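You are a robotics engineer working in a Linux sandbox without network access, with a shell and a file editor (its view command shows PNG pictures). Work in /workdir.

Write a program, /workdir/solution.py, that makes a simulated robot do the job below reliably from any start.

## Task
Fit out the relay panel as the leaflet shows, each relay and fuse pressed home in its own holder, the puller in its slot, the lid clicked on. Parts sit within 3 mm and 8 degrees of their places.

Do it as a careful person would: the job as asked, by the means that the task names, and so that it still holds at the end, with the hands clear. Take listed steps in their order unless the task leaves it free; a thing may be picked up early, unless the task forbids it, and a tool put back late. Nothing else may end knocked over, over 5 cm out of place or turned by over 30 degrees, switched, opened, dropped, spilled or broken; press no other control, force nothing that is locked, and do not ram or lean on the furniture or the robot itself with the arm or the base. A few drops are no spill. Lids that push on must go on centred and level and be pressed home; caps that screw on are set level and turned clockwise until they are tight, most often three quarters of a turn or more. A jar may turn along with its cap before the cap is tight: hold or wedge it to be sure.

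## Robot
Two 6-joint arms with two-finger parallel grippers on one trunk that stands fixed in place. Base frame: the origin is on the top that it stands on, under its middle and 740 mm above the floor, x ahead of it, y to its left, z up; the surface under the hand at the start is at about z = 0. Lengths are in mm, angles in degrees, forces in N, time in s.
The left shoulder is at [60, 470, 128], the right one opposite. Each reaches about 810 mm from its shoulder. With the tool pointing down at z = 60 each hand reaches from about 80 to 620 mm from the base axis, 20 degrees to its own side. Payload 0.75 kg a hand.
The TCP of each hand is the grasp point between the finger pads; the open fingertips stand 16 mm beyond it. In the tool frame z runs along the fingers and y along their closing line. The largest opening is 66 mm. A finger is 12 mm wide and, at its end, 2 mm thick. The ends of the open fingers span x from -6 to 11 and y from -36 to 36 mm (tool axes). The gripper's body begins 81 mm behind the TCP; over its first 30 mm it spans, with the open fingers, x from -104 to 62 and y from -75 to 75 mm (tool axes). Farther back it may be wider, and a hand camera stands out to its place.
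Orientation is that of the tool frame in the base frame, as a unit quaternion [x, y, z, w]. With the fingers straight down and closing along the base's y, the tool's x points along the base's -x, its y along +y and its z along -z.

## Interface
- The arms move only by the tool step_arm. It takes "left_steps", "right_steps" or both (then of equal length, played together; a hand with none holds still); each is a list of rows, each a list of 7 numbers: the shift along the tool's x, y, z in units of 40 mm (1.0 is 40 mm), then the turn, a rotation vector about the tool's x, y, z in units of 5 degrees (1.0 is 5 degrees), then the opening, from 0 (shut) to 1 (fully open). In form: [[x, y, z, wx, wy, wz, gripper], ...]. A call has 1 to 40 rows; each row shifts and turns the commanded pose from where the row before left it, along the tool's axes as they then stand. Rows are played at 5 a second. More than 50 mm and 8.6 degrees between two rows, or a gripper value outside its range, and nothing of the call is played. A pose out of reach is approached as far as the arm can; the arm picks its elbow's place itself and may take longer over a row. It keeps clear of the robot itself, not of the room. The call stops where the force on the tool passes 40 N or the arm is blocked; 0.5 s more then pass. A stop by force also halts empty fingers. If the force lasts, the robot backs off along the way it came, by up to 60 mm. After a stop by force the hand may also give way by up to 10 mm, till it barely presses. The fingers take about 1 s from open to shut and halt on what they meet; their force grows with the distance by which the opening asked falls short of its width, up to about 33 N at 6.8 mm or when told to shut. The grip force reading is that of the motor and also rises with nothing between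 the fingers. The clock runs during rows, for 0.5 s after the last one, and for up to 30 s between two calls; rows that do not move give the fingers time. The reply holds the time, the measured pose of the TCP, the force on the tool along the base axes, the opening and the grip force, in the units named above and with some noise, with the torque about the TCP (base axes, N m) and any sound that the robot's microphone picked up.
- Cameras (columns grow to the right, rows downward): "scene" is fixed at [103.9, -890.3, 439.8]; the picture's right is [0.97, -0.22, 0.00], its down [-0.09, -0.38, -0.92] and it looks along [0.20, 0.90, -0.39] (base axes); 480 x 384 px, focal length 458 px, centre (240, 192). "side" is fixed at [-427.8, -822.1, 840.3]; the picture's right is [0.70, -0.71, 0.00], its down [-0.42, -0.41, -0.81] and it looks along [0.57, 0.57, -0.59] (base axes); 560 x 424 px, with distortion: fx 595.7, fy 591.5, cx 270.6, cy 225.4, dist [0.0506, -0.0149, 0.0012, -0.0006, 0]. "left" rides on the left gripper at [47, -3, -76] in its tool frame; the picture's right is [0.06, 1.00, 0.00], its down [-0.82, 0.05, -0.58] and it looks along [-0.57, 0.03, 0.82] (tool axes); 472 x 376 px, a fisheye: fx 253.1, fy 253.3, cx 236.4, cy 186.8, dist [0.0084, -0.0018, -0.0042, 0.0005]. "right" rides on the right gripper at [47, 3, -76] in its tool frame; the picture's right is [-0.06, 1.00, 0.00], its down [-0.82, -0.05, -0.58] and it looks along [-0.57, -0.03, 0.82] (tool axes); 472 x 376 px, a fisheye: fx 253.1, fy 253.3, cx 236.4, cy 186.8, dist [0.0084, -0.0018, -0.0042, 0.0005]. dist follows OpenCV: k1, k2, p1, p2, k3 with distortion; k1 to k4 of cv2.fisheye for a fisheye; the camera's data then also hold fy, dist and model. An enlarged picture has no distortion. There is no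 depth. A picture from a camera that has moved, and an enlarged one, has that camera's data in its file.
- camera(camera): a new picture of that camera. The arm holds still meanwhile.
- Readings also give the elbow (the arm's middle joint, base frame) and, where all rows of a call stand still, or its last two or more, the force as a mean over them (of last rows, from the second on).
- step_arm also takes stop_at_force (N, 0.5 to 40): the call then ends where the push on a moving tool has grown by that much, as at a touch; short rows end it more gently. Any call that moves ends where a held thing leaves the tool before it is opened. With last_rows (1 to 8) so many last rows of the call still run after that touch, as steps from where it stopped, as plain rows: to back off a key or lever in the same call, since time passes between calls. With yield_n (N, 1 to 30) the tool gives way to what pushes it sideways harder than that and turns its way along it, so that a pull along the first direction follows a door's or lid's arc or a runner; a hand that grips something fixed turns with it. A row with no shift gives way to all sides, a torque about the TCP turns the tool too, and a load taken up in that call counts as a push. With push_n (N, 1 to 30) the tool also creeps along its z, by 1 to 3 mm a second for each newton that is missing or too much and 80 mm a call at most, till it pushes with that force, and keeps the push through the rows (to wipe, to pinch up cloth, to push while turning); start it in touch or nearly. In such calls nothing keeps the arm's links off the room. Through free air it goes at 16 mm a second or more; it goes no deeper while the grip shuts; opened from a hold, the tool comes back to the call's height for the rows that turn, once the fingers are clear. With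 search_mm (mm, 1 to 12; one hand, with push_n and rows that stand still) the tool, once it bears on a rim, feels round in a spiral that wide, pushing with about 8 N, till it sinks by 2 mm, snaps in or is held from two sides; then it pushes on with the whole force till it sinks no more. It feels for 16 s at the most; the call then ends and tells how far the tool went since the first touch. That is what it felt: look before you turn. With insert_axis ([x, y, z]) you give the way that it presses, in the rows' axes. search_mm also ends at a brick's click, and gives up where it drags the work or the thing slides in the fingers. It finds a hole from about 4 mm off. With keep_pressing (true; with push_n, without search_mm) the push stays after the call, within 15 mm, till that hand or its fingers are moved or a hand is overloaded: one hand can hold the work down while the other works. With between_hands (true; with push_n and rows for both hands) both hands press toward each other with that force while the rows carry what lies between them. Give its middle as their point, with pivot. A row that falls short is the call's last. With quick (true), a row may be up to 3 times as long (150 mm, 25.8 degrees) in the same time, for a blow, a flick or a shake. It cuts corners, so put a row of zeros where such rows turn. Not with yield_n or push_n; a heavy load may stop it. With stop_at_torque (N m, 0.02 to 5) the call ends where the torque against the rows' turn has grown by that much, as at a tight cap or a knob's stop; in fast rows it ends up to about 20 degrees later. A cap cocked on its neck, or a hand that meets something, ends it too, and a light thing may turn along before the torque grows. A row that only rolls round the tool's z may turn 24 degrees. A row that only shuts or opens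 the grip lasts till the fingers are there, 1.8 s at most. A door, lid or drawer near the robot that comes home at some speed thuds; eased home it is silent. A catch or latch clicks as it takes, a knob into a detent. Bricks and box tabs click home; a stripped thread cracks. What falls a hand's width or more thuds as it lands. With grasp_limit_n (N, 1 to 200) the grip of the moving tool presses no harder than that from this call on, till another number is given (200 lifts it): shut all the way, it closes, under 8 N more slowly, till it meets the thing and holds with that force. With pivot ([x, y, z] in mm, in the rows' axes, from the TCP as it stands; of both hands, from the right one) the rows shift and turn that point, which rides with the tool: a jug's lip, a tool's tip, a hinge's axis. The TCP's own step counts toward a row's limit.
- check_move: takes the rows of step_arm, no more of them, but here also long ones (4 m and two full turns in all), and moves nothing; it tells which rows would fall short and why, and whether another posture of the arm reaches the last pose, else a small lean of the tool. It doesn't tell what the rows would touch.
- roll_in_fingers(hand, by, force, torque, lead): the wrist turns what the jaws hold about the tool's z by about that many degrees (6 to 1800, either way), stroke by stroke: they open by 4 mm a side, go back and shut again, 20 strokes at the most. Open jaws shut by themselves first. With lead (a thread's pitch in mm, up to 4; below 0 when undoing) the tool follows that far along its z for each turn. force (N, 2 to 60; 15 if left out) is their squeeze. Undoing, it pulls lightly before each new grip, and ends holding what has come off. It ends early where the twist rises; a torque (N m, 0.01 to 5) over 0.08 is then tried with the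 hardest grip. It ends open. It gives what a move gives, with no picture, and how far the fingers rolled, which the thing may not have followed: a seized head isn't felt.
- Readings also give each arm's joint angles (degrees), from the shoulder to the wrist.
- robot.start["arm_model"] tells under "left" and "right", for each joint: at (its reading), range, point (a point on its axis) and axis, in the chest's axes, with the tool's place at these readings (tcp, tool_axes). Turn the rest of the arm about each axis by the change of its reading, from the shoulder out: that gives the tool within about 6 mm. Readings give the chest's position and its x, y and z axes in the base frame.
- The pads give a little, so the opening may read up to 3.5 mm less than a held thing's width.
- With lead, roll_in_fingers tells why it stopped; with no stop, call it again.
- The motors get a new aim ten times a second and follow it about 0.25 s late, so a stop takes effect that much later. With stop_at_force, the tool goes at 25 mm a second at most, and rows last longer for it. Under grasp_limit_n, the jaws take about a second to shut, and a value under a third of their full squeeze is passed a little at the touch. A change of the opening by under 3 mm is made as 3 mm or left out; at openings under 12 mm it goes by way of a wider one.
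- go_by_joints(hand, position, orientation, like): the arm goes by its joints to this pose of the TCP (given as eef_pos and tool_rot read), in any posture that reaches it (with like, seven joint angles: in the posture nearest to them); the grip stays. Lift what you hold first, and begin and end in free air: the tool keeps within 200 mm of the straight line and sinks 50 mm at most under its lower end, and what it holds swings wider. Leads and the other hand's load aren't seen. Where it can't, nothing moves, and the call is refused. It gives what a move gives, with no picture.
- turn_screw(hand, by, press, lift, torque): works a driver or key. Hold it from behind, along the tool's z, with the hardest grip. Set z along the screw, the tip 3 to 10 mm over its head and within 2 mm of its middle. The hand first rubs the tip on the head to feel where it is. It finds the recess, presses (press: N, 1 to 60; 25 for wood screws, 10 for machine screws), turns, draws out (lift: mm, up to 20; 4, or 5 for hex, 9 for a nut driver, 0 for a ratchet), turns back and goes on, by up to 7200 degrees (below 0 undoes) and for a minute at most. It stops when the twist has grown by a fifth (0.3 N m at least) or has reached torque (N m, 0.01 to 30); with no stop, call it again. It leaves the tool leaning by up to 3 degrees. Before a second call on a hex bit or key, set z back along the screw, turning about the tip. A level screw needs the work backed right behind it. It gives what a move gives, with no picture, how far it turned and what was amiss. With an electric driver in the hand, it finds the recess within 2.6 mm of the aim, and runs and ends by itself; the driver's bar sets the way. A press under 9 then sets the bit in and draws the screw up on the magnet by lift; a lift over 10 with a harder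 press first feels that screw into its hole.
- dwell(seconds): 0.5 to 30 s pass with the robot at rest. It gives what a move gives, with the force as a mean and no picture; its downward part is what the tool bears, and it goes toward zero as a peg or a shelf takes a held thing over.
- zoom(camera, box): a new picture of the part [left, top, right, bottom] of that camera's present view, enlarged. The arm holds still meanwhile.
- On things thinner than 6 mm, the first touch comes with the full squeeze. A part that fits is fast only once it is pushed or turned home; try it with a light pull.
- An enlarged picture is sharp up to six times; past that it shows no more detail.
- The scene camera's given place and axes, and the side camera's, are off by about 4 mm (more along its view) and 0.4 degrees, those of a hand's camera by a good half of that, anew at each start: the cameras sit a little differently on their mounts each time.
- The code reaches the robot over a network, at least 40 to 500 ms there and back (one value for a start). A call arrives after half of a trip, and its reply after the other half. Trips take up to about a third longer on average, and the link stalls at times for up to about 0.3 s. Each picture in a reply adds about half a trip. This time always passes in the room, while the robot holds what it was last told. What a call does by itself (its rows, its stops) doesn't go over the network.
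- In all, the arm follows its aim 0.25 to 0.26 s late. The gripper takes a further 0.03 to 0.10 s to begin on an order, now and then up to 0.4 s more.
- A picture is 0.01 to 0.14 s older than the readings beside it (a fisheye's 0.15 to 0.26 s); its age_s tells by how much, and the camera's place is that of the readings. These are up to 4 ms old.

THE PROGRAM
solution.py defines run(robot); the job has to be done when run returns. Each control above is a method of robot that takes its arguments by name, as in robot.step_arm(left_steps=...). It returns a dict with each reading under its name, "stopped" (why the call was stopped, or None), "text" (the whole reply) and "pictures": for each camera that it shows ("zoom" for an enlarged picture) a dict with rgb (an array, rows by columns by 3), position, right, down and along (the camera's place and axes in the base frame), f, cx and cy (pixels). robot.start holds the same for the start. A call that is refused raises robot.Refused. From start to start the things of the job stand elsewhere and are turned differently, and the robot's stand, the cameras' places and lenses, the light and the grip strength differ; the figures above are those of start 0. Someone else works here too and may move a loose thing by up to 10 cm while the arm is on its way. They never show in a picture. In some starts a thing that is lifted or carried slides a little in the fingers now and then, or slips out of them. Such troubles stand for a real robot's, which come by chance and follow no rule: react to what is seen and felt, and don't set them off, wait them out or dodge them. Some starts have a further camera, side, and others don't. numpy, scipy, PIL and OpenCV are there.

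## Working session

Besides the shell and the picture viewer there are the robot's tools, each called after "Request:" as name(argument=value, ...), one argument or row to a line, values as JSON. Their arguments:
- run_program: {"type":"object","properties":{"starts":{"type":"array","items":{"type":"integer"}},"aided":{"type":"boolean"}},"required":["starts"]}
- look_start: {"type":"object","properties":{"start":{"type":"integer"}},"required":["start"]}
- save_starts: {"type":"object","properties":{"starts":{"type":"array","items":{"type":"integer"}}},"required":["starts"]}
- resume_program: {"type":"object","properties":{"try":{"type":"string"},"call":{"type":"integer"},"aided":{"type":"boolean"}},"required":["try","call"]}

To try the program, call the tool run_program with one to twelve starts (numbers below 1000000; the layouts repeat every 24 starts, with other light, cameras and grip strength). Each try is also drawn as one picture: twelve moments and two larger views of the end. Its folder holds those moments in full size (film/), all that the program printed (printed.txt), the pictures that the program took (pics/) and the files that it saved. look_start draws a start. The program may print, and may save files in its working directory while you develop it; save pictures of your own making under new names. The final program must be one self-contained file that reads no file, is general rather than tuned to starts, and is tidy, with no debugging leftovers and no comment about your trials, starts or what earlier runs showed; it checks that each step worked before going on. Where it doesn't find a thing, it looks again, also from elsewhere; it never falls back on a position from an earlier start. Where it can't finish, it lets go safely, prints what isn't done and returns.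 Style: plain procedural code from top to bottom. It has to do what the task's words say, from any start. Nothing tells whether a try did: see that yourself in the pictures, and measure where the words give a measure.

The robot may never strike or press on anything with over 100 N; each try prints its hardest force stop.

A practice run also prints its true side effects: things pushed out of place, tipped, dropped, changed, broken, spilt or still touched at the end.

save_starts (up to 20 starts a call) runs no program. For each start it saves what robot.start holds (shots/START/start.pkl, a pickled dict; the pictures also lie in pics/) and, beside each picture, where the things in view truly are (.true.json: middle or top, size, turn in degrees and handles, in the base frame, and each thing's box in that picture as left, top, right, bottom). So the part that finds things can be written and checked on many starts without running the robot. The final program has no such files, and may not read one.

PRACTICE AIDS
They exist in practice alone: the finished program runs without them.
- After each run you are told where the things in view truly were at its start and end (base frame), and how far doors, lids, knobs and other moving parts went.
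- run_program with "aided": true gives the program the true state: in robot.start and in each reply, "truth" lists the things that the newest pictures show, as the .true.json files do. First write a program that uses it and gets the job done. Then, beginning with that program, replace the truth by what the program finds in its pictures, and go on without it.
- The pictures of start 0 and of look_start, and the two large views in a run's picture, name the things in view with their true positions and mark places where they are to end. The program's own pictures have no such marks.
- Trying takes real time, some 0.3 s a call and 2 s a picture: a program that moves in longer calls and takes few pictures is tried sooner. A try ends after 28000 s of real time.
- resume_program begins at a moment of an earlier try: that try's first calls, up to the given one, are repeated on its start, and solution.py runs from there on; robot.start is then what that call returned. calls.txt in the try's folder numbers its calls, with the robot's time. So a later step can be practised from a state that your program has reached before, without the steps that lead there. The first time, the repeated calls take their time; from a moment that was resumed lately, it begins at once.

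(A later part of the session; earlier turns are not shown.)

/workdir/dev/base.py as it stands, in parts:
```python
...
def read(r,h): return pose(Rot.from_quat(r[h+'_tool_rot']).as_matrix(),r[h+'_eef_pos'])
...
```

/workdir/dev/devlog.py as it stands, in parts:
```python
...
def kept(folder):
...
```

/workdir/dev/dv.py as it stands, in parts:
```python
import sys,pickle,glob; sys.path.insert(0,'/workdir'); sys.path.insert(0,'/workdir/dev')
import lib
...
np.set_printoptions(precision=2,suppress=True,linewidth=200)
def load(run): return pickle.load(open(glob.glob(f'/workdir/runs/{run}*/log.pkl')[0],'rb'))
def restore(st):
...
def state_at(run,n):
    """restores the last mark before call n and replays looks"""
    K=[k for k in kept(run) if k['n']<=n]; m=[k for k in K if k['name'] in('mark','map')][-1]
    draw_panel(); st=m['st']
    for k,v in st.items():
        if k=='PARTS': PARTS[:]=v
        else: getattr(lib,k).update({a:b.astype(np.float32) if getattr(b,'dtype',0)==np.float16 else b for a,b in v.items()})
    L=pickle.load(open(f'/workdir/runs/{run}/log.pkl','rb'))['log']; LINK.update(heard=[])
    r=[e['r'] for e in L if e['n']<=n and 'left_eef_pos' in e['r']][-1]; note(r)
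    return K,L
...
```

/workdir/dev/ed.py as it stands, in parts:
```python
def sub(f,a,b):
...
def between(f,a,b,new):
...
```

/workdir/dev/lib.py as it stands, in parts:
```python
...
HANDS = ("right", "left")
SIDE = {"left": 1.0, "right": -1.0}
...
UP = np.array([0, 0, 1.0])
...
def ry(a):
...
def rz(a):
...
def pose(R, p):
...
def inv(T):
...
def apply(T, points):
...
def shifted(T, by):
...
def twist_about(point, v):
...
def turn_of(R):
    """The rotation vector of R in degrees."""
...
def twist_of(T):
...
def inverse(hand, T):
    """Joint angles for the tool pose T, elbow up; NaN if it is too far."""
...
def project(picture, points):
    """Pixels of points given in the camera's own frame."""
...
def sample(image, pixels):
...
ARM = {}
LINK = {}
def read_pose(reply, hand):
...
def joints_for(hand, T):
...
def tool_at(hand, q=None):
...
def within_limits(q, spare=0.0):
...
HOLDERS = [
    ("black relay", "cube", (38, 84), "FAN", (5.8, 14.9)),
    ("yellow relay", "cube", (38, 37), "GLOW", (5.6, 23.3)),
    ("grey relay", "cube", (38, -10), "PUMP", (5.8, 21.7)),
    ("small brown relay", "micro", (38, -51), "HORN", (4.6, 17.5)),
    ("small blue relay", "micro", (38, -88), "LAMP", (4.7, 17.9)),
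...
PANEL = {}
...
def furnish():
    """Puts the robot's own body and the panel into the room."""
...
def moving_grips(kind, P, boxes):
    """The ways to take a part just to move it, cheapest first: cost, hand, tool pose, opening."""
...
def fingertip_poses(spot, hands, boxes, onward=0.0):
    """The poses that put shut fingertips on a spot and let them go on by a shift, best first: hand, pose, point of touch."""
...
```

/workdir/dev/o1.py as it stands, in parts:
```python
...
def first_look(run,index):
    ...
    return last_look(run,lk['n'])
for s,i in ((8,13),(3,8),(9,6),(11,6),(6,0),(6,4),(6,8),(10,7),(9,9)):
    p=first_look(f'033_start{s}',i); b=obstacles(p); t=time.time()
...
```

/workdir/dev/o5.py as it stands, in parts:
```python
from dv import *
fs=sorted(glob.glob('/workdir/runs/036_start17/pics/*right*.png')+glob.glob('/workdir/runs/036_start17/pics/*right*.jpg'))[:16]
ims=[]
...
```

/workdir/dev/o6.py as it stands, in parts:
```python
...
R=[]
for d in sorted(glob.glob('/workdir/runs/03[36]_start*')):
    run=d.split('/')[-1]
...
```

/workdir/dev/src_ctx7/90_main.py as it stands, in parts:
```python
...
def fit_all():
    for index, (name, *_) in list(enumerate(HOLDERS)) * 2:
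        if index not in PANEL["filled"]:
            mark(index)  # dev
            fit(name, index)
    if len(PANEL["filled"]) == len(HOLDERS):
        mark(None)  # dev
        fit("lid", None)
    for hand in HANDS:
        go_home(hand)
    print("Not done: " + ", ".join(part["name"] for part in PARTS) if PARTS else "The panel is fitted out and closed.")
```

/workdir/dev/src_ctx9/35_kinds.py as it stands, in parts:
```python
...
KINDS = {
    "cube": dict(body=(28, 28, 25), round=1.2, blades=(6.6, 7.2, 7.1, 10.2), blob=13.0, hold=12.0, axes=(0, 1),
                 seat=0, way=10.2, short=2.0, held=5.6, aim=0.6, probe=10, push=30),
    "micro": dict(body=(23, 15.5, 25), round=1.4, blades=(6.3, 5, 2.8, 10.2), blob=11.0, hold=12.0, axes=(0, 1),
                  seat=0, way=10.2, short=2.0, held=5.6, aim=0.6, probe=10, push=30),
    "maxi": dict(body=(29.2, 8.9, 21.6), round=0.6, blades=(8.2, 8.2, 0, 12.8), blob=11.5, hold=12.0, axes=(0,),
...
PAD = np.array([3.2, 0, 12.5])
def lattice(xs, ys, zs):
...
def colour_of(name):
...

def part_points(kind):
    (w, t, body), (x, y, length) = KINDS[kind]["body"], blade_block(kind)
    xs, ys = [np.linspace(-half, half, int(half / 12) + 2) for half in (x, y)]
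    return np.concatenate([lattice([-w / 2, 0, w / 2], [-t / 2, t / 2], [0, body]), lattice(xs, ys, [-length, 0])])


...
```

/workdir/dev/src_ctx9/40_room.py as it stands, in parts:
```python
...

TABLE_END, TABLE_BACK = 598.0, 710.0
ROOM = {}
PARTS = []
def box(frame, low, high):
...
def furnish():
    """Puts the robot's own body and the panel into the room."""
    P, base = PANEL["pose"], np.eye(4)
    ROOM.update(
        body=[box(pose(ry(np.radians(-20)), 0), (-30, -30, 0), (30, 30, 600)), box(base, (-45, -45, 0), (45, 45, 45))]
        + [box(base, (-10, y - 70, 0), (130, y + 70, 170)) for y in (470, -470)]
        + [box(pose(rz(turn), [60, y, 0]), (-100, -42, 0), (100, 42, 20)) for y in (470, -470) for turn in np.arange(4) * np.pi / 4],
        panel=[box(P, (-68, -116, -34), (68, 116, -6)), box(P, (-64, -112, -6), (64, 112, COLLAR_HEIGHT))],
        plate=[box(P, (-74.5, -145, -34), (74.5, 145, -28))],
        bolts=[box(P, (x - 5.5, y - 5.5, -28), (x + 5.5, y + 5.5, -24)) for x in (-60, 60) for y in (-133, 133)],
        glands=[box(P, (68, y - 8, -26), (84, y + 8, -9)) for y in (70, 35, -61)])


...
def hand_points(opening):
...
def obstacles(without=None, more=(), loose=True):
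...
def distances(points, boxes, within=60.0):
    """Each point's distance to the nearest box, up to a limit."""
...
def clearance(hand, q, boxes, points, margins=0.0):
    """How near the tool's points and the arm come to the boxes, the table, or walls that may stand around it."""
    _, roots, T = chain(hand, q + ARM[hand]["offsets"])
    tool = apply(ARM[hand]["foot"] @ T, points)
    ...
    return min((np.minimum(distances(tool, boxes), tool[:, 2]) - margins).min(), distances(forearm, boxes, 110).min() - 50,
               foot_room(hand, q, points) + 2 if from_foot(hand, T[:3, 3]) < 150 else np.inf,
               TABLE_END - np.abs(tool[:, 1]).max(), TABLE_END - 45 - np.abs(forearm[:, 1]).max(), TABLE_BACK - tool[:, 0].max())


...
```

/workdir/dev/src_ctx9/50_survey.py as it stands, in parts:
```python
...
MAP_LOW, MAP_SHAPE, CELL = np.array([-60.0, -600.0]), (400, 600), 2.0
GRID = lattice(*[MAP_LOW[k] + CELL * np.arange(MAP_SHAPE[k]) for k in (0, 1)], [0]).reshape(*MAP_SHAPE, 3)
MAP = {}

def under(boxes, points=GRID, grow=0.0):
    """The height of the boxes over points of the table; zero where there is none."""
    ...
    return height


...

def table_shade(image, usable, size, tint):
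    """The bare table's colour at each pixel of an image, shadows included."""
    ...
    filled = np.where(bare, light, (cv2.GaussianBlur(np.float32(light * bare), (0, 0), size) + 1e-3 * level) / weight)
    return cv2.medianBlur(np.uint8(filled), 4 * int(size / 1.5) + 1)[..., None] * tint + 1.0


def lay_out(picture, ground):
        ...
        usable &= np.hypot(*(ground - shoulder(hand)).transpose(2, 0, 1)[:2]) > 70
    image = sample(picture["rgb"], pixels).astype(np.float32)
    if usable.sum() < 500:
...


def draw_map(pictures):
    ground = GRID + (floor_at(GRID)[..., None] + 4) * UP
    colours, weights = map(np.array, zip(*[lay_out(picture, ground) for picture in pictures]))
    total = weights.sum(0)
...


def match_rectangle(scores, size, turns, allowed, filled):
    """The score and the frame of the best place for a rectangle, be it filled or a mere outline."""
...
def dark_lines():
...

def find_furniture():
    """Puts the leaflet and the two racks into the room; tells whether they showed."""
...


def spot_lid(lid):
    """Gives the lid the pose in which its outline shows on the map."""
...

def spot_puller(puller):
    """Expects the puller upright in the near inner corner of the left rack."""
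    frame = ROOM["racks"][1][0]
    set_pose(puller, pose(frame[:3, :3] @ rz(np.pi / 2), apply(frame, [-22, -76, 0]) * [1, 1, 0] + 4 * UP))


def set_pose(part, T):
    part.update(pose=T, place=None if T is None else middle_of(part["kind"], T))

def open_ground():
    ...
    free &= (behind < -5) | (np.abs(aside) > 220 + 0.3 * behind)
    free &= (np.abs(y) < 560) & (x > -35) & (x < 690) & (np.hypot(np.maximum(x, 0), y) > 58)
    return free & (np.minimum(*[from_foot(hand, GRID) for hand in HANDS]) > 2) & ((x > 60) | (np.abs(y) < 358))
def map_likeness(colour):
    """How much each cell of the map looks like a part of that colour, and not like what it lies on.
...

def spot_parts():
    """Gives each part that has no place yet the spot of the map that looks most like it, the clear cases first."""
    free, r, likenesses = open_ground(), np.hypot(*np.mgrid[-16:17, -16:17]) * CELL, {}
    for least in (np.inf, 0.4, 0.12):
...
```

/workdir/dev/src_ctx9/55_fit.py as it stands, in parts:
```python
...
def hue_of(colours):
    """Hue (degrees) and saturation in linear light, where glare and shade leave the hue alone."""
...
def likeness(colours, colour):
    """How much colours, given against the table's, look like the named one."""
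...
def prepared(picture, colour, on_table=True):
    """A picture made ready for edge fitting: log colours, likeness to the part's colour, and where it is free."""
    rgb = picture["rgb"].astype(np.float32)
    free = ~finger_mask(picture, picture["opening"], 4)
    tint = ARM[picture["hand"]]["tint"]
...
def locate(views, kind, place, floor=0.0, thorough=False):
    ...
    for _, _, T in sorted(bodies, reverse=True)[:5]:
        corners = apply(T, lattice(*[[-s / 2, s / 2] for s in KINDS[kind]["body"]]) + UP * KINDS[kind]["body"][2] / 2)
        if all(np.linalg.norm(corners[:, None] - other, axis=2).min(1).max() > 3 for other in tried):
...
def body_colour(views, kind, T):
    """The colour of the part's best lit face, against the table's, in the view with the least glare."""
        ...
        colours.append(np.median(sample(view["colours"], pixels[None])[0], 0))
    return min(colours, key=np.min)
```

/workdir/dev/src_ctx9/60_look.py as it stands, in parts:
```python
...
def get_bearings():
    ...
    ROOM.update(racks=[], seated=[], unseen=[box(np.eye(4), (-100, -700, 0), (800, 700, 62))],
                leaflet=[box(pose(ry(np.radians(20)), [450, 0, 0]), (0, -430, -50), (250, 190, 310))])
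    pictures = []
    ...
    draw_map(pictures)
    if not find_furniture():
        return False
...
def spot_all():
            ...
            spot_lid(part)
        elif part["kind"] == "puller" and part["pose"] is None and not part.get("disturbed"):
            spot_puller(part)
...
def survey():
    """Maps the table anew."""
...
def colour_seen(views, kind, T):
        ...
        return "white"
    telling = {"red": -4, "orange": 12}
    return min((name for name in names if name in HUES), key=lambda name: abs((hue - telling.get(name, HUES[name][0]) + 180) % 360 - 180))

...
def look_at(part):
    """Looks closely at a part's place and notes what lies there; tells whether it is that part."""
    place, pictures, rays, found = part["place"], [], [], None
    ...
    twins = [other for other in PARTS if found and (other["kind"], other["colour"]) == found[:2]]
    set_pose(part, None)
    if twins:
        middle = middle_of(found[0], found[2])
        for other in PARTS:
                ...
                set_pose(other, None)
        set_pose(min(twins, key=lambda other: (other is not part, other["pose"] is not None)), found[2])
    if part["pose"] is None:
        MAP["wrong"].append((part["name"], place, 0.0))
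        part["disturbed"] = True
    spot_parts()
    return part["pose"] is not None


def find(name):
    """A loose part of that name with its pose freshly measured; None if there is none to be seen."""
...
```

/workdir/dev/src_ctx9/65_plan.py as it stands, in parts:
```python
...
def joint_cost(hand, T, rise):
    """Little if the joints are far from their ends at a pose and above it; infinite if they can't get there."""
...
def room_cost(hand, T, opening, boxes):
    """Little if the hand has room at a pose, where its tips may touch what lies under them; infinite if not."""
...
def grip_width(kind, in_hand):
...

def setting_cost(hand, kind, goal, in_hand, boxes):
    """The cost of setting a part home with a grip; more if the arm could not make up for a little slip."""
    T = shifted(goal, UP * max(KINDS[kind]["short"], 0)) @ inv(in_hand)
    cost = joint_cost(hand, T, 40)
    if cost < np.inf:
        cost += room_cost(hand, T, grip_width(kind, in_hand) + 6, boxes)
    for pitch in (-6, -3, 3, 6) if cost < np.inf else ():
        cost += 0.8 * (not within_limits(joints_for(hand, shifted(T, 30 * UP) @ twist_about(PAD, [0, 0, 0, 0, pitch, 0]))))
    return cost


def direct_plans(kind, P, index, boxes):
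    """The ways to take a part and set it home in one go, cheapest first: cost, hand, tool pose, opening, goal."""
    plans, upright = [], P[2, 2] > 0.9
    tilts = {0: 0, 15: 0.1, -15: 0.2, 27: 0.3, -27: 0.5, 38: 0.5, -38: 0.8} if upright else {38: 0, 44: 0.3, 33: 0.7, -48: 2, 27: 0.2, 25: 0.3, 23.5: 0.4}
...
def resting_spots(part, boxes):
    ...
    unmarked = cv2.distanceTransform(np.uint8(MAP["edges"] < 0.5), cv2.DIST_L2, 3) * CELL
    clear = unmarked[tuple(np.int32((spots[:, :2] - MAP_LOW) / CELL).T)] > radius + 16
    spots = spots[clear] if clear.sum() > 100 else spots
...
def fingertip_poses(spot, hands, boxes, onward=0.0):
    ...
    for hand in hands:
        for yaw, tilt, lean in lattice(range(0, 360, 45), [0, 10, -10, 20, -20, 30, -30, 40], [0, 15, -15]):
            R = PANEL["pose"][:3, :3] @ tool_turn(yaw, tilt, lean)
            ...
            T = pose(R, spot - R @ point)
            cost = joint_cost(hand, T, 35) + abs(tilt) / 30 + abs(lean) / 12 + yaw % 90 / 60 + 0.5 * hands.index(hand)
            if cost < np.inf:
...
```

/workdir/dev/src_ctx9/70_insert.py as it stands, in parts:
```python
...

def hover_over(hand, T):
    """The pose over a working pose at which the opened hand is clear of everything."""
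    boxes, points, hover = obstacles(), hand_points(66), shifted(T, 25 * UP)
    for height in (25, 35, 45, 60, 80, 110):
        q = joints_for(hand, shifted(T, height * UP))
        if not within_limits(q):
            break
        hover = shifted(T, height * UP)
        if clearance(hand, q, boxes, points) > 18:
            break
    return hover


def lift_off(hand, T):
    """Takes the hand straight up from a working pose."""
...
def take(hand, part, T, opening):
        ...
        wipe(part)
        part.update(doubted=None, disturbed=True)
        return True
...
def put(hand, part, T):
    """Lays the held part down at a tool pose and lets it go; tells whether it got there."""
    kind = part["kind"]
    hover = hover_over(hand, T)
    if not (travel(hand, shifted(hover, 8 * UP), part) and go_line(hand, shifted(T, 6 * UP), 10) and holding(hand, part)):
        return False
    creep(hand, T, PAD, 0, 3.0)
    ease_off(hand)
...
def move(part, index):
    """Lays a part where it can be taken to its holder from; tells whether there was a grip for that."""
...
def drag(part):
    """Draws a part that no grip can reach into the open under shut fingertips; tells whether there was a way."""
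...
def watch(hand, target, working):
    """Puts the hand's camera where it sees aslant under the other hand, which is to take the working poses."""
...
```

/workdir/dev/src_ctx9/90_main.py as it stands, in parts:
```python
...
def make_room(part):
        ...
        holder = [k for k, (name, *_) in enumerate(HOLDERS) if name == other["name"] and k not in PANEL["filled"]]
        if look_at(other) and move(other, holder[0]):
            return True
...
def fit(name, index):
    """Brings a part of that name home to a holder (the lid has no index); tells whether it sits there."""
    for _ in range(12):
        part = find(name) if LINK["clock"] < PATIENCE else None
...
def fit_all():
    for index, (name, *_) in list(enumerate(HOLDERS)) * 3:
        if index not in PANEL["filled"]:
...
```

View /tmp/a.png

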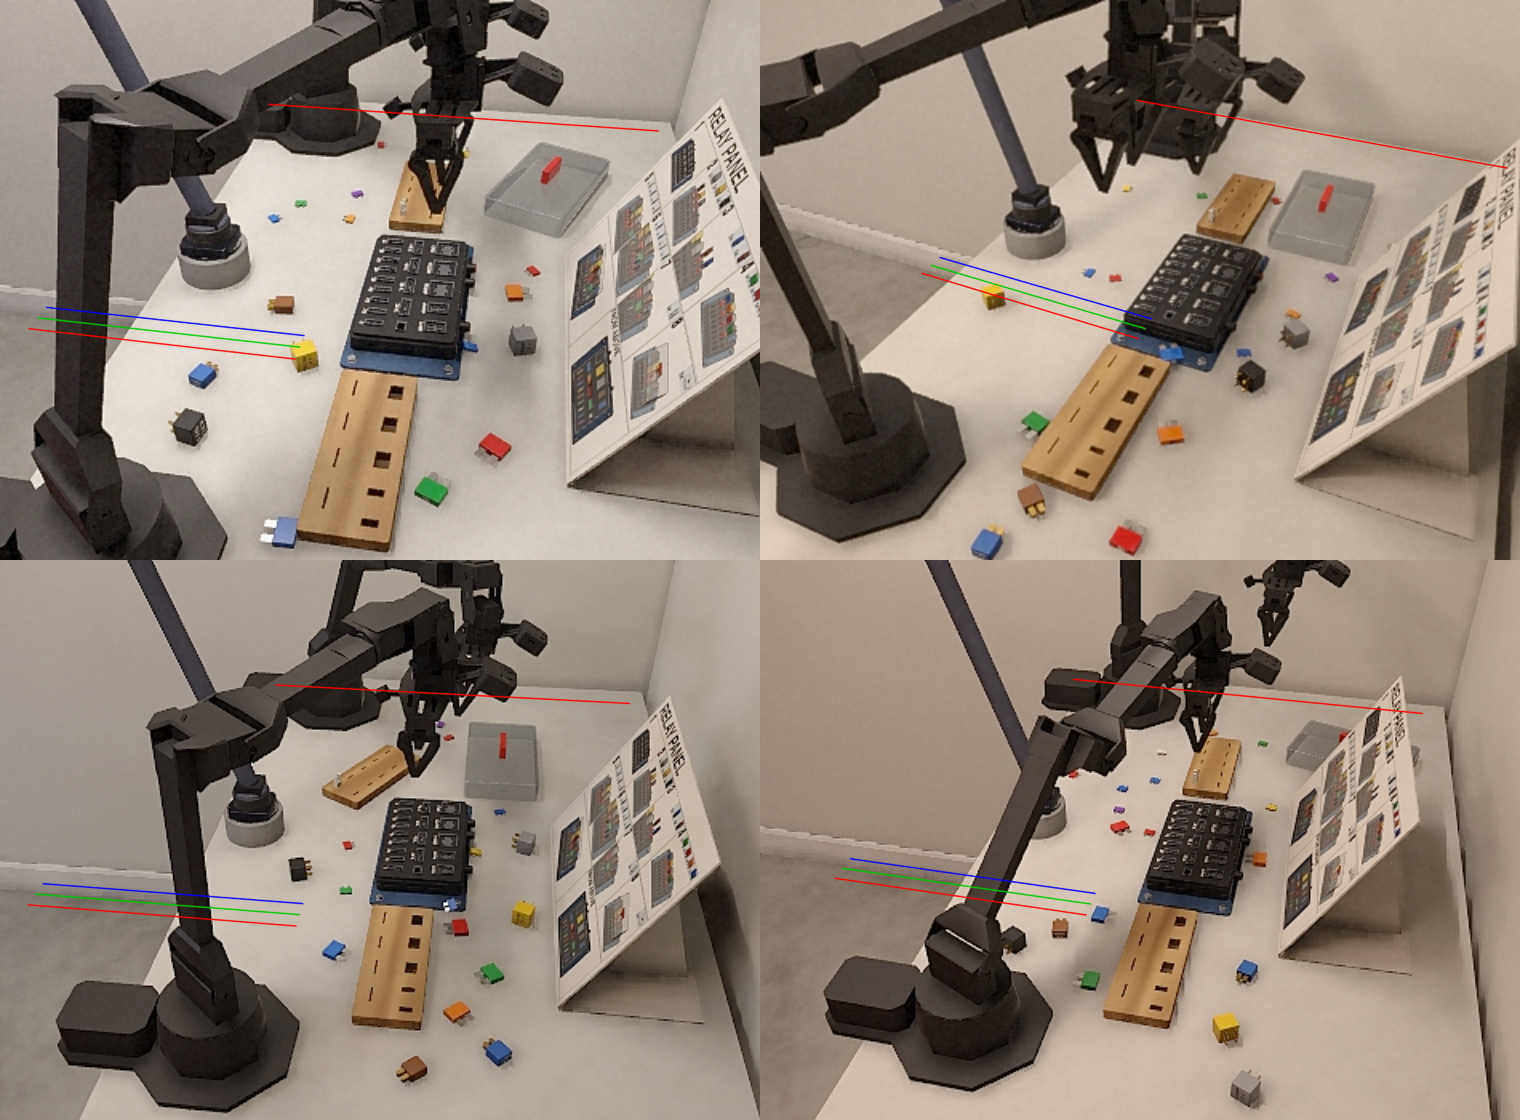

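```bash
cd /workdir/dev; cat > /tmp/ed5.py <<'EOF'
import sys; sys.path.insert(0,'/workdir/dev')
from ed import *
# walls
sub('40_room.py','TABLE_END, TABLE_BACK = 598.0, 710.0\n','')
sub('40_room.py','''    """Puts the robot's own body and the panel into the room."""''','''    """Puts the robot's own body, the panel and walls around the table into the room."""''')
sub('40_room.py','''        panel=[box(P''','''        walls=[box(P, (425, -900, -34), (525, 900, 900))] + [box(base, (-500, y - 50, 0), (900, y + 50, 900)) for y in (725, -725)],
        panel=[box(P''')
sub('40_room.py','''    """How near the tool's points and the arm come to the boxes, the table, or walls that may stand around it."""''','''    """How near the tool's points and the forearm come to the boxes, the table or the arm's foot."""''')
sub('40_room.py''',''' else np.inf,
               TABLE_END - np.abs(tool[:, 1]).max(), TABLE_END - 45 - np.abs(forearm[:, 1]).max(), TABLE_BACK - tool[:, 0].max())''',' else np.inf)')
between('70_insert.py','def hover_over','def lift_off','''def hover_over(hand, T):
    """The lowest pose over a working pose at which the opened hand is clear of everything, or as clear as it gets."""
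    boxes, points, hover, best = obstacles(), hand_points(66), shifted(T, 25 * UP), -np.inf
    for height in (25, 35, 45, 60, 80, 110):
        q = joints_for(hand, shifted(T, height * UP))
        if best > 18 or not within_limits(q):
            break
        room = clearance(hand, q, boxes, points)
        if room > best + 1.5:
            hover, best = shifted(T, height * UP), room
    return hover


''')
between('65_plan.py','def setting_cost','def direct_plans','''def setting_cost(hand, kind, goal, in_hand, boxes):
    """The cost of setting a part home with a grip; more if a little slip would spoil it, or the other hand can't watch."""
    T, opening = shifted(goal, UP * max(KINDS[kind]["short"], 0)) @ inv(in_hand), grip_width(kind, in_hand) + 6
    cost = joint_cost(hand, T, 40) + 4 * max(0, SIDE[hand] * T[1, 2])
    if cost < np.inf:
        cost += room_cost(hand, T, opening, boxes)
    for pitch in (-6, -3, 3, 6) if cost < np.inf else ():
        slipped = T @ twist_about(PAD, [0, 0, 0, 0, pitch, 0])
        cost += 0.8 * (not within_limits(joints_for(hand, shifted(slipped, 30 * UP))))
        cost += 0.5 * (abs(pitch) == 6 and distances(apply(shifted(slipped, 2 * UP), hand_points(opening)), boxes).min() < 2)
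    return cost


''')
sub('65_plan.py','lattice(range(0, 360, 45), [0, 10, -10, 20, -20, 30, -30, 40], [0, 15, -15])','lattice(range(0, 360, 15), [0, 10, -10, 20, -20, 30, -30, 40, -40, 46, -48, -56], [0, 15, -15])')
sub('65_plan.py','yaw % 90 / 60','min(yaw % 90, -yaw % 90) / 60')
sub('65_plan.py','unmarked[tuple(np.int32((spots[:, :2] - MAP_LOW) / CELL).T)]','unmarked[cells_of(spots)]')
# overexposure
sub('50_survey.py','''def under(boxes''','''def cells_of(points):
    return tuple(np.clip(np.int32((points[..., :2] - MAP_LOW) / CELL + 0.5), 0, np.array(MAP_SHAPE) - 1).T)


def under(boxes''')
sub('50_survey.py','''def table_shade(''','''def unburnt(picture):
    """The picture as floats, with the table's cast given back to what is overexposed to white."""
    rgb, tint = picture["rgb"].astype(np.float32), ARM[picture["hand"]]["tint"]
    neutral = (rgb / tint).max(2, keepdims=True) * tint
    return np.where((rgb > 250) & np.all(rgb > 0.92 * np.minimum(neutral, 255), 2, keepdims=True), neutral, rgb)


def table_shade(''')
sub('50_survey.py','cv2.medianBlur(np.uint8(filled), 4 * int(size / 1.5) + 1)[..., None] * tint + 1.0','cv2.medianBlur(np.uint8(filled / 1.25), 4 * int(size / 1.5) + 1)[..., None] * 1.25 * tint + 1.0')
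sub('50_survey.py','''sample(picture["rgb"], pixels).astype(np.float32)''','sample(unburnt(picture), pixels)')
sub('55_fit.py','''    rgb = picture["rgb"].astype(np.float32)
    free''','''    rgb = unburnt(picture)
    free''')
sub('55_fit.py','''    return min(colours, key=np.min)''','''    return min(colours, key=np.min)


def body_hue(views, kind, T):
    """The hue of the part's vivid pixels that aren't overexposed; None if there are too few."""
    hues = []
    for view in views:
        corners = project(view["picture"], apply(inv(view["camera"]) @ T, body_corners(kind)))
        mask = cv2.fillConvexPoly(np.zeros_like(view["free"]), cv2.convexHull(corners.astype(np.int32)), 1) * view["free"]
        unclipped = cv2.dilate(view["picture"]["rgb"].max(2), np.ones((3, 3), np.uint8)) < 250
        hue, saturation = hue_of(view["colours"][(mask > 0) & unclipped])
        hues += list(np.exp(1j * np.radians(hue[saturation > 0.6])))
    return np.degrees(np.angle(np.mean(hues))) if len(hues) > 30 else None''')
sub('55_fit.py','''apply(T, lattice(*[[-s / 2, s / 2] for s in KINDS[kind]["body"]]) + UP * KINDS[kind]["body"][2] / 2)''','apply(T, body_corners(kind))')
sub('35_kinds.py','''def part_points(kind):''','''def body_corners(kind):
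    w, t, body = KINDS[kind]["body"]
    return lattice([-w / 2, w / 2], [-t / 2, t / 2], [0, body])


def part_points(kind):''')
# racks and puller
between('50_survey.py','def find_furniture','def spot_lid','''def find_leaflet():
    """Puts the leaflet into the room; tells whether its foot showed."""
    ahead = apply(inv(PANEL["pose"]), GRID)[..., 0]
    score, frame = match_rectangle(dark_lines(), (0, 416), np.arange(-25, 25.1, 0.5), (ahead > 120) & (ahead < 300), False)
    MAP["leaflet"] = frame
    ROOM["leaflet"] = [box(frame @ pose(ry(np.radians(22)), 0), (-4, -216, -70), (170, 216, 320))]
    return score > 0.25


def find_racks():
    """Puts the two racks into the room; tells whether they showed."""
    wood, aside, racks = likeness(MAP["colours"], "wood"), apply(inv(PANEL["pose"]), GRID)[..., 1], []
    for side, size in ((-1, (92, 227)), (1, (84, 201))):
        turn = turn_of(match_rectangle(wood, size, np.arange(-90, 90, 3), side * aside > 60, True)[1])[2]
        score, frame = match_rectangle(wood, size, turn + np.arange(-2, 2.1, 0.5), side * aside > 60, True)
        if score < 0.25:
            return False
        racks.append(box(frame, (-size[0] / 2, -size[1] / 2, 0), (size[0] / 2, size[1] / 2, 17)))
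    ROOM["racks"] = racks
    return True


''')
between('50_survey.py','def spot_puller','def set_pose','''def spot_puller(puller):
    """Expects the puller upright in a corner of the left rack: the near inner one, and every third time the opposite one."""
    puller["guesses"] = puller.get("guesses", 0) + 1
    frame = ROOM["racks"][1][0] @ pose(rz(np.pi * (puller["guesses"] % 3 == 0)), 0)
    set_pose(puller, pose(frame[:3, :3] @ rz(np.pi / 2), apply(frame, [-22, -76, 0]) * [1, 1, 0] + 4 * UP))


''')
sub('50_survey.py','(x < 690)','(x < PANEL["pose"][0, 3] + 385)')
sub('60_look.py','if not find_furniture():','if not (find_leaflet() and find_racks()):')
sub('60_look.py','''part["pose"] is None and not part.get("disturbed"):''','''part["pose"] is None and not part.get("taken"):''')
sub('60_look.py','''        draw_map(pictures)
        spot_all()''','''        draw_map(pictures)
        find_racks()
        spot_all()''')
sub('60_look.py','''        part["disturbed"] = True
    spot_parts()
    return part["pose"] is not None
''','''    spot_parts()
    return seen
''')
sub('60_look.py','''    set_pose(part, None)
    if twins:''','''    set_pose(part, None)
    seen = min(twins, key=lambda other: (other is not part, other["pose"] is not None), default=None)
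    if seen:''')
sub('60_look.py','''set_pose(min(twins, key=lambda other: (other is not part, other["pose"] is not None)), found[2])''','set_pose(seen, found[2])')
sub('60_look.py','''    """Looks closely at a part's place and notes what lies there; tells whether it is that part."""''','''    """Looks closely at a part's place; notes and gives the part that lies there, which may be another."""''')
between('60_look.py','def find(name)',None,'''def suspects(name):
    """The parts whose places are worth a look: those of that name, then those that may have been mixed up with one."""
    for _ in range(2):
        spotted = [part for part in PARTS if part["name"] == name and part["place"] is not None]
        if spotted:
            yield max(spotted, key=lambda part: (part.get("taken", False), part["pose"] is not None))
    alike = cv2.GaussianBlur(np.float32(map_likeness(colour_of(name))), (0, 0), 3)
    unsure = [part for part in PARTS if part["place"] is not None and part["pose"] is None]
    for part in sorted(unsure, key=lambda part: -alike[cells_of(part["place"])])[:4]:
        if part["place"] is not None:
            yield part


def find(name):
    """A loose part of that name with its pose freshly measured; None if there is none to be seen."""
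    for turn in range(3):
        if turn:
            survey()
        for part in suspects(name):
            was_there = part["pose"] is not None
            seen = look_at(part)
            if seen and seen["name"] == name:
                return seen
            if was_there and not turn:
                break
    return None
''')
sub('70_insert.py','part.update(doubted=None, disturbed=True)','part.update(doubted=None, taken=True)')
sub('90_main.py','if look_at(other) and move(other, holder[0]):','if look_at(other) is other and move(other, holder[0]):')
sub('90_main.py','for _ in range(12):','for _ in range(16):')
sub('90_main.py','''        kind = part["kind"]
''','''        kind = part["kind"]
        if part.get("failures", 0) % 6 == 5 and kind not in ("lid", "puller") and drag(part):
            part["failures"] += 1
            continue
''')
sub('90_main.py','list(enumerate(HOLDERS)) * 3','list(enumerate(HOLDERS)) * 2')
EOF
python3 /tmp/ed5.py; python3 build.py devlog.py; cat > o9.py <<'EOF'
from dv import *
from m1 import put
R=[]
for d in sorted(glob.glob('/workdir/runs/03[36]_start*')):
    run=d.split('/')[-1]
    for k in kept(run):
        if k['name']=='map': put(k['st'])
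        if k['name']=='look' and k['found'] and k['found'][1] in('orange','yellow','red','brown') and k['found'][0]!='lid' and (k['found'][:2] in(('mini','orange'),('mini','yellow'),('maxi','orange')) or run=='036_start17'):
            kind,col,T=k['found']; V=[prepared(rgb(p),col) for p in k['pics']]
            R.append((run,k['n'],kind,col,float(hue_of(body_colour(V,kind,T))[0]),body_hue(V,kind,T)))
for key in sorted({(r[2],r[3]) for r in R}):
    X=[r for r in R if (r[2],r[3])==key]
    print(key,len(X),np.percentile([r[4] for r in X],[0,5,50,95,100]).round(),np.percentile([r[5] for r in X if r[5] is not None],[0,5,50,95,100]).round(),sum(r[5] is None for r in X))
print([(r[2],r[3],round(r[4]),r[5] and round(r[5])) for r in R if r[0]=='036_start17'])
EOF
timeout 570 python3 o9.py
```

```text
('cube', 'yellow') 1 [37. 37. 37. 37. 37.] [37. 37. 37. 37. 37.] 0
('maxi', 'orange') 98 [ 5.  6. 10. 14. 43.] [ 7.  8. 12. 13. 17.] 0
('maxi', 'red') 2 [0. 0. 0. 1. 1.] [0. 0. 1. 1. 1.] 0
('micro', 'brown') 3 [10. 10. 14. 14. 14.] [12. 12. 14. 15. 15.] 0
('mini', 'orange') 48 [10. 11. 17. 23. 25.] [13. 14. 18. 23. 23.] 0
('mini', 'red') 4 [0. 0. 0. 0. 0.] [-0. -0.  1.  1.  1.] 0
('mini', 'yellow') 45 [33. 35. 40. 46. 54.] [35. 37. 41. 46. 47.] 0
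[('cube', 'yellow', 37, 37), ('mini', 'yellow', 54, 46), ('mini', 'orange', 23, 23), ('micro', 'brown', 14, 15), ('maxi', 'orange', 43, 17), ('maxi', 'orange', 9, 10), ('maxi', 'red', 0, 0), ('maxi', 'red', 1, 1), ('mini', 'orange', 25, 23), ('mini', 'red', 0, 0), ('mini', 'red', 0, 1), ('mini', 'yellow', 46, 46), ('mini', 'red', 0, 0), ('mini', 'red', 0, 1), ('micro', 'brown', 14, 14), ('micro', 'brown', 10, 12), ('mini', 'orange', 23, 23), ('mini', 'orange', 23, 23)]
```

```bash
cd /workdir/dev; cat > /tmp/ed6.py <<'EOF'
import sys; sys.path.insert(0,'/workdir/dev')
from ed import *
sub('60_look.py','''    telling = {"red": -4, "orange": 12}
''','''    telling, hue = {"red": -4, "orange": 12, "yellow": 46}, body_hue(views, kind, T) or hue
''')
EOF
python3 /tmp/ed6.py; python3 build.py devlog.py; cat > o10.py <<'EOF'
from dv import *
from m1 import put
import time
exec(open('o1.py').read().split('for s,i in')[0])
for d in sorted(glob.glob('/workdir/runs/036_start*')):
    run=d.split('/')[-1]; k=next(k for k in kept(run) if k['name']=='map'); put(k['st']); old=ROOM['racks']; lf=MAP['leaflet']; t=time.time(); ok=find_leaflet(),find_racks(); p={'kind':'puller'}; spot_puller(p)
    print(run,ok,round(time.time()-t,1),[twist_of(f)[[0,1,5]].round().tolist() for f,_ in ROOM['racks']],p['place'].round(),twist_of(lf)[[0,1,5]].round(),np.abs(lf-MAP['leaflet']).max().round(2))
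class Rb:
    def check_move(s,**k): return {'text':''}
    def step_arm(s,**k): raise s.Refused
    class Refused(Exception): pass
LINK['robot']=Rb()
p=first_look('036_start17',9); r=ROOM['racks']; furnish(); b=obstacles(p); print(p['place'],len(moving_grips('mini',p['pose'],b)))
top=p['place']+2.5*UP
for hd in range(0,360,40):
    t=time.time(); x=next(fingertip_poses(top,HANDS,b,45*rz(np.radians(hd))[:,0]),None)
    print(hd,x and (x[0],np.degrees(np.arccos(-x[1][2,2])).round(),x[1][2,0].round(2),np.degrees(joints_for(x[0],x[1])).round(),x[2]),round(time.time()-t,1))
K=[k for k in kept('036_start17') if k['name']=='look']
for k in K[:6]:
    v=prepared(rgb(k['pics'][0]),'red'); print(np.median(v['colours'].reshape(-1,3),0),np.median(v['picture']['rgb'].reshape(-1,3),0))
EOF
python3 o10.py
```

```text
Traceback (most recent call last):
  File "/workdir/dev/o10.py", line 6, in <module>
    run=d.split('/')[-1]; k=next(k for k in kept(run) if k['name']=='map'); put(k['st']); old=ROOM['racks']; lf=MAP['leaflet']; t=time.time(); ok=find_leaflet(),find_racks(); p={'kind':'puller'}; spot_puller(p)
                                                                            ~~~^^^^^^^^^
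TypeError: put() missing 2 required positional arguments: 'part' and 'T'
```

```bash
cd /workdir/dev; sed -i 's/^from m1 import put/from m1 import put as put_state/; s/ put(k/ put_state(k/' o10.py; python3 o10.py
```

```text
036_start12 (True, True) 2.5 [[278.0, -206.0, 0.0], [278.0, 346.0, 0.0]] [256. 270.  22.] [472.  -8.  -5.] 0.0
036_start13 (True, True) 2.4 [[278.0, -206.0, 0.0], [284.0, 342.0, 1.0]] [264. 265.  22.] [486. -70.  -9.] 0.0
036_start14 (True, True) 2.4 [[274.0, -306.0, 0.0], [278.0, 246.0, 0.0]] [256. 170.  22.] [ 484. -184.    6.] 0.0
036_start15 (True, True) 2.4 [[280.0, -304.0, 0.0], [178.0, 190.0, -28.0]] [122. 134.  22.] [ 502. -142.   -1.] 0.0
036_start16 (True, True) 2.5 [[272.0, -206.0, 0.0], [270.0, 336.0, -4.0]] [242. 262.  22.] [488. -30.  -1.] 0.0
036_start17 (True, True) 2.4 [[226.0, -256.0, 0.0], [228.0, 296.0, 0.0]] [206. 220.  22.] [460. -82.   2.] 0.0
036_start25 (True, True) 2.3 [[278.0, -206.0, 0.0], [304.0, 342.0, -1.0]] [280. 267.  22.] [502. -52.   1.] 0.0
036_start27 (True, True) 2.5 [[276.0, -208.0, 0.0], [306.0, 326.0, 6.0]] [292. 248.  22.] [490.  64.  -1.] 0.0
036_start30 (True, True) 2.5 [[280.0, -202.0, 0.0], [274.0, 350.0, 0.0]] [252. 274.  22.] [488.  14.   4.] 0.0
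036_start32 (True, True) 2.5 [[276.0, -308.0, 0.0], [276.0, 244.0, 0.0]] [254. 168.  22.] [ 498. -100.   -2.] 0.0
036_start33 (True, True) 2.5 [[272.0, -206.0, 0.0], [284.0, 352.0, -6.0]] [254. 279.  22.] [458.  -4.   1.] 0.0
036_start35 (True, True) 2.6 [[270.0, -306.0, 0.0], [274.0, 244.0, 0.0]] [252. 168.  22.] [ 466. -186.    4.] 0.0
[ -1.91 104.76   2.44] 0
0 ('left', np.float64(56.0), np.float64(-0.83), array([  73.,   28.,  113.,   55.,   75., -142.]), array([ 8.2,  0. , 16. ])) 0.1
40 ('left', np.float64(56.0), np.float64(-0.83), array([  73.,   28.,  113.,   55.,   75., -142.]), array([ 8.2,  0. , 16. ])) 0.1
80 ('left', np.float64(56.0), np.float64(-0.83), array([  73.,   28.,  113.,   55.,   75., -142.]), array([ 8.2,  0. , 16. ])) 0.1
120 ('left', np.float64(56.0), np.float64(-0.83), array([  73.,   28.,  113.,   55.,   75., -142.]), array([ 8.2,  0. , 16. ])) 0.1
160 None 0.2
200 None 0.1
240 None 0.2
280 ('left', np.float64(56.0), np.float64(-0.83), array([  72.,   23.,  124.,   66.,   65., -142.]), array([ 8.2,  0. , 16. ])) 0.1
320 ('left', np.float64(56.0), np.float64(-0.83), array([  73.,   28.,  113.,   55.,   75., -142.]), array([ 8.2,  0. , 16. ])) 0.1
[1. 1. 1.] [239. 223. 201.]
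[1. 1. 1.] [255. 255. 254.]
[1. 1. 1.] [254. 249. 223.]
[1. 1. 1.] [209. 197. 175.]
[1.   0.98 0.97] [185. 171. 151.]
[1.   1.   1.01] [216. 205. 183.]
```

```bash
cd /workdir/dev; cat > o11.py <<'EOF'
from dv import *
from m1 import put as put_state
for d in sorted(glob.glob('/workdir/runs/03[36]_start*')):
    run=d.split('/')[-1]; k=next(k for k in kept(run) if k['name']=='map'); put_state(k['st'])
    L=pickle.load(open(d+'/log.pkl','rb'))['log']; fr=np.array([inv(f) for f,_ in ROOM['leaflet']]); B=(fr[:,:3,:3],fr[:,:3,3],np.array([h for _,h in ROOM['leaflet']])); best=(1e9,); last={}
    for e in L:
        if e['n']>k['n']: break
        if 'left_eef_pos' not in e['r']: continue
        for h in HANDS:
            q=inverse(h,read_pose(e['r'],h)); best=min(best,(distances(apply(tool_at(h,q),hand_points(66)),B,200).min().round(),e['n'],h))
    print(run,best,twist_of(MAP['leaflet'])[[0,1,5]].round())
EOF
python3 o11.py; (timeout 500 python3 fk.py 0 2>&1 | tail -4)
```

```text
033_start0 (np.float64(57.0), 33, 'right') [ 490. -146.   -1.]
033_start1 (np.float64(80.0), 63, 'left') [502. -52.   1.]
033_start10 (np.float64(20.0), 63, 'left') [440. -40.   2.]
033_start11 (np.float64(36.0), 31, 'right') [ 466. -178.    4.]
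033_start2 (np.float64(65.0), 33, 'right') [ 498. -138.    1.]
033_start3 (np.float64(66.0), 31, 'right') [488.  32.  -1.]
033_start4 (np.float64(35.0), 31, 'right') [ 462. -104.    0.]
033_start5 (np.float64(57.0), 63, 'left') [478. -62.   1.]
033_start6 (np.float64(61.0), 62, 'left') [490.   4.   4.]
033_start7 (np.float64(50.0), 33, 'right') [ 484. -196.   -6.]
033_start8 (np.float64(65.0), 33, 'right') [ 498. -106.   -2.]
033_start9 (np.float64(35.0), 31, 'right') [456.  12.   1.]
036_start12 (np.float64(45.0), 31, 'right') [472.  -8.  -5.]
036_start13 (np.float64(59.0), 31, 'right') [486. -70.  -9.]
036_start14 (np.float64(54.0), 31, 'right') [ 484. -184.    6.]
036_start15 (np.float64(65.0), 33, 'right') [ 502. -142.   -1.]
036_start16 (np.float64(59.0), 31, 'right') [488. -30.  -1.]
036_start17 (np.float64(36.0), 31, 'right') [460. -82.   2.]
036_start25 (np.float64(78.0), 63, 'left') [502. -52.   1.]
036_start27 (np.float64(50.0), 65, 'left') [490.  64.  -1.]
036_start30 (np.float64(57.0), 65, 'left') [488.  14.   4.]
036_start32 (np.float64(66.0), 33, 'right') [ 498. -100.   -2.]
036_start33 (np.float64(37.0), 31, 'right') [458.  -4.   1.]
036_start35 (np.float64(36.0), 31, 'right') [ 466. -186.    4.]
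                                     ^^^^^^^^^^^^^^
NameError: name 'find_furniture' is not defined

calls 2 clock 0 real 0 cpu 0
```

```bash
cd /workdir/dev; sed -i 's/find_furniture()/(find_leaflet() and find_racks())/' fk.py; sed -i 's/\[450, 0, 0\]), (0, -430, -50)/[438, 0, 0]), (0, -430, -50)/' src/60_look.py; python3 build.py devlog.py; (timeout 500 python3 fk.py 0 2>&1 | tail -4)
```

```text
The panel is fitted out and closed.
calls 1514 clock 2116 real 71 cpu 71
```

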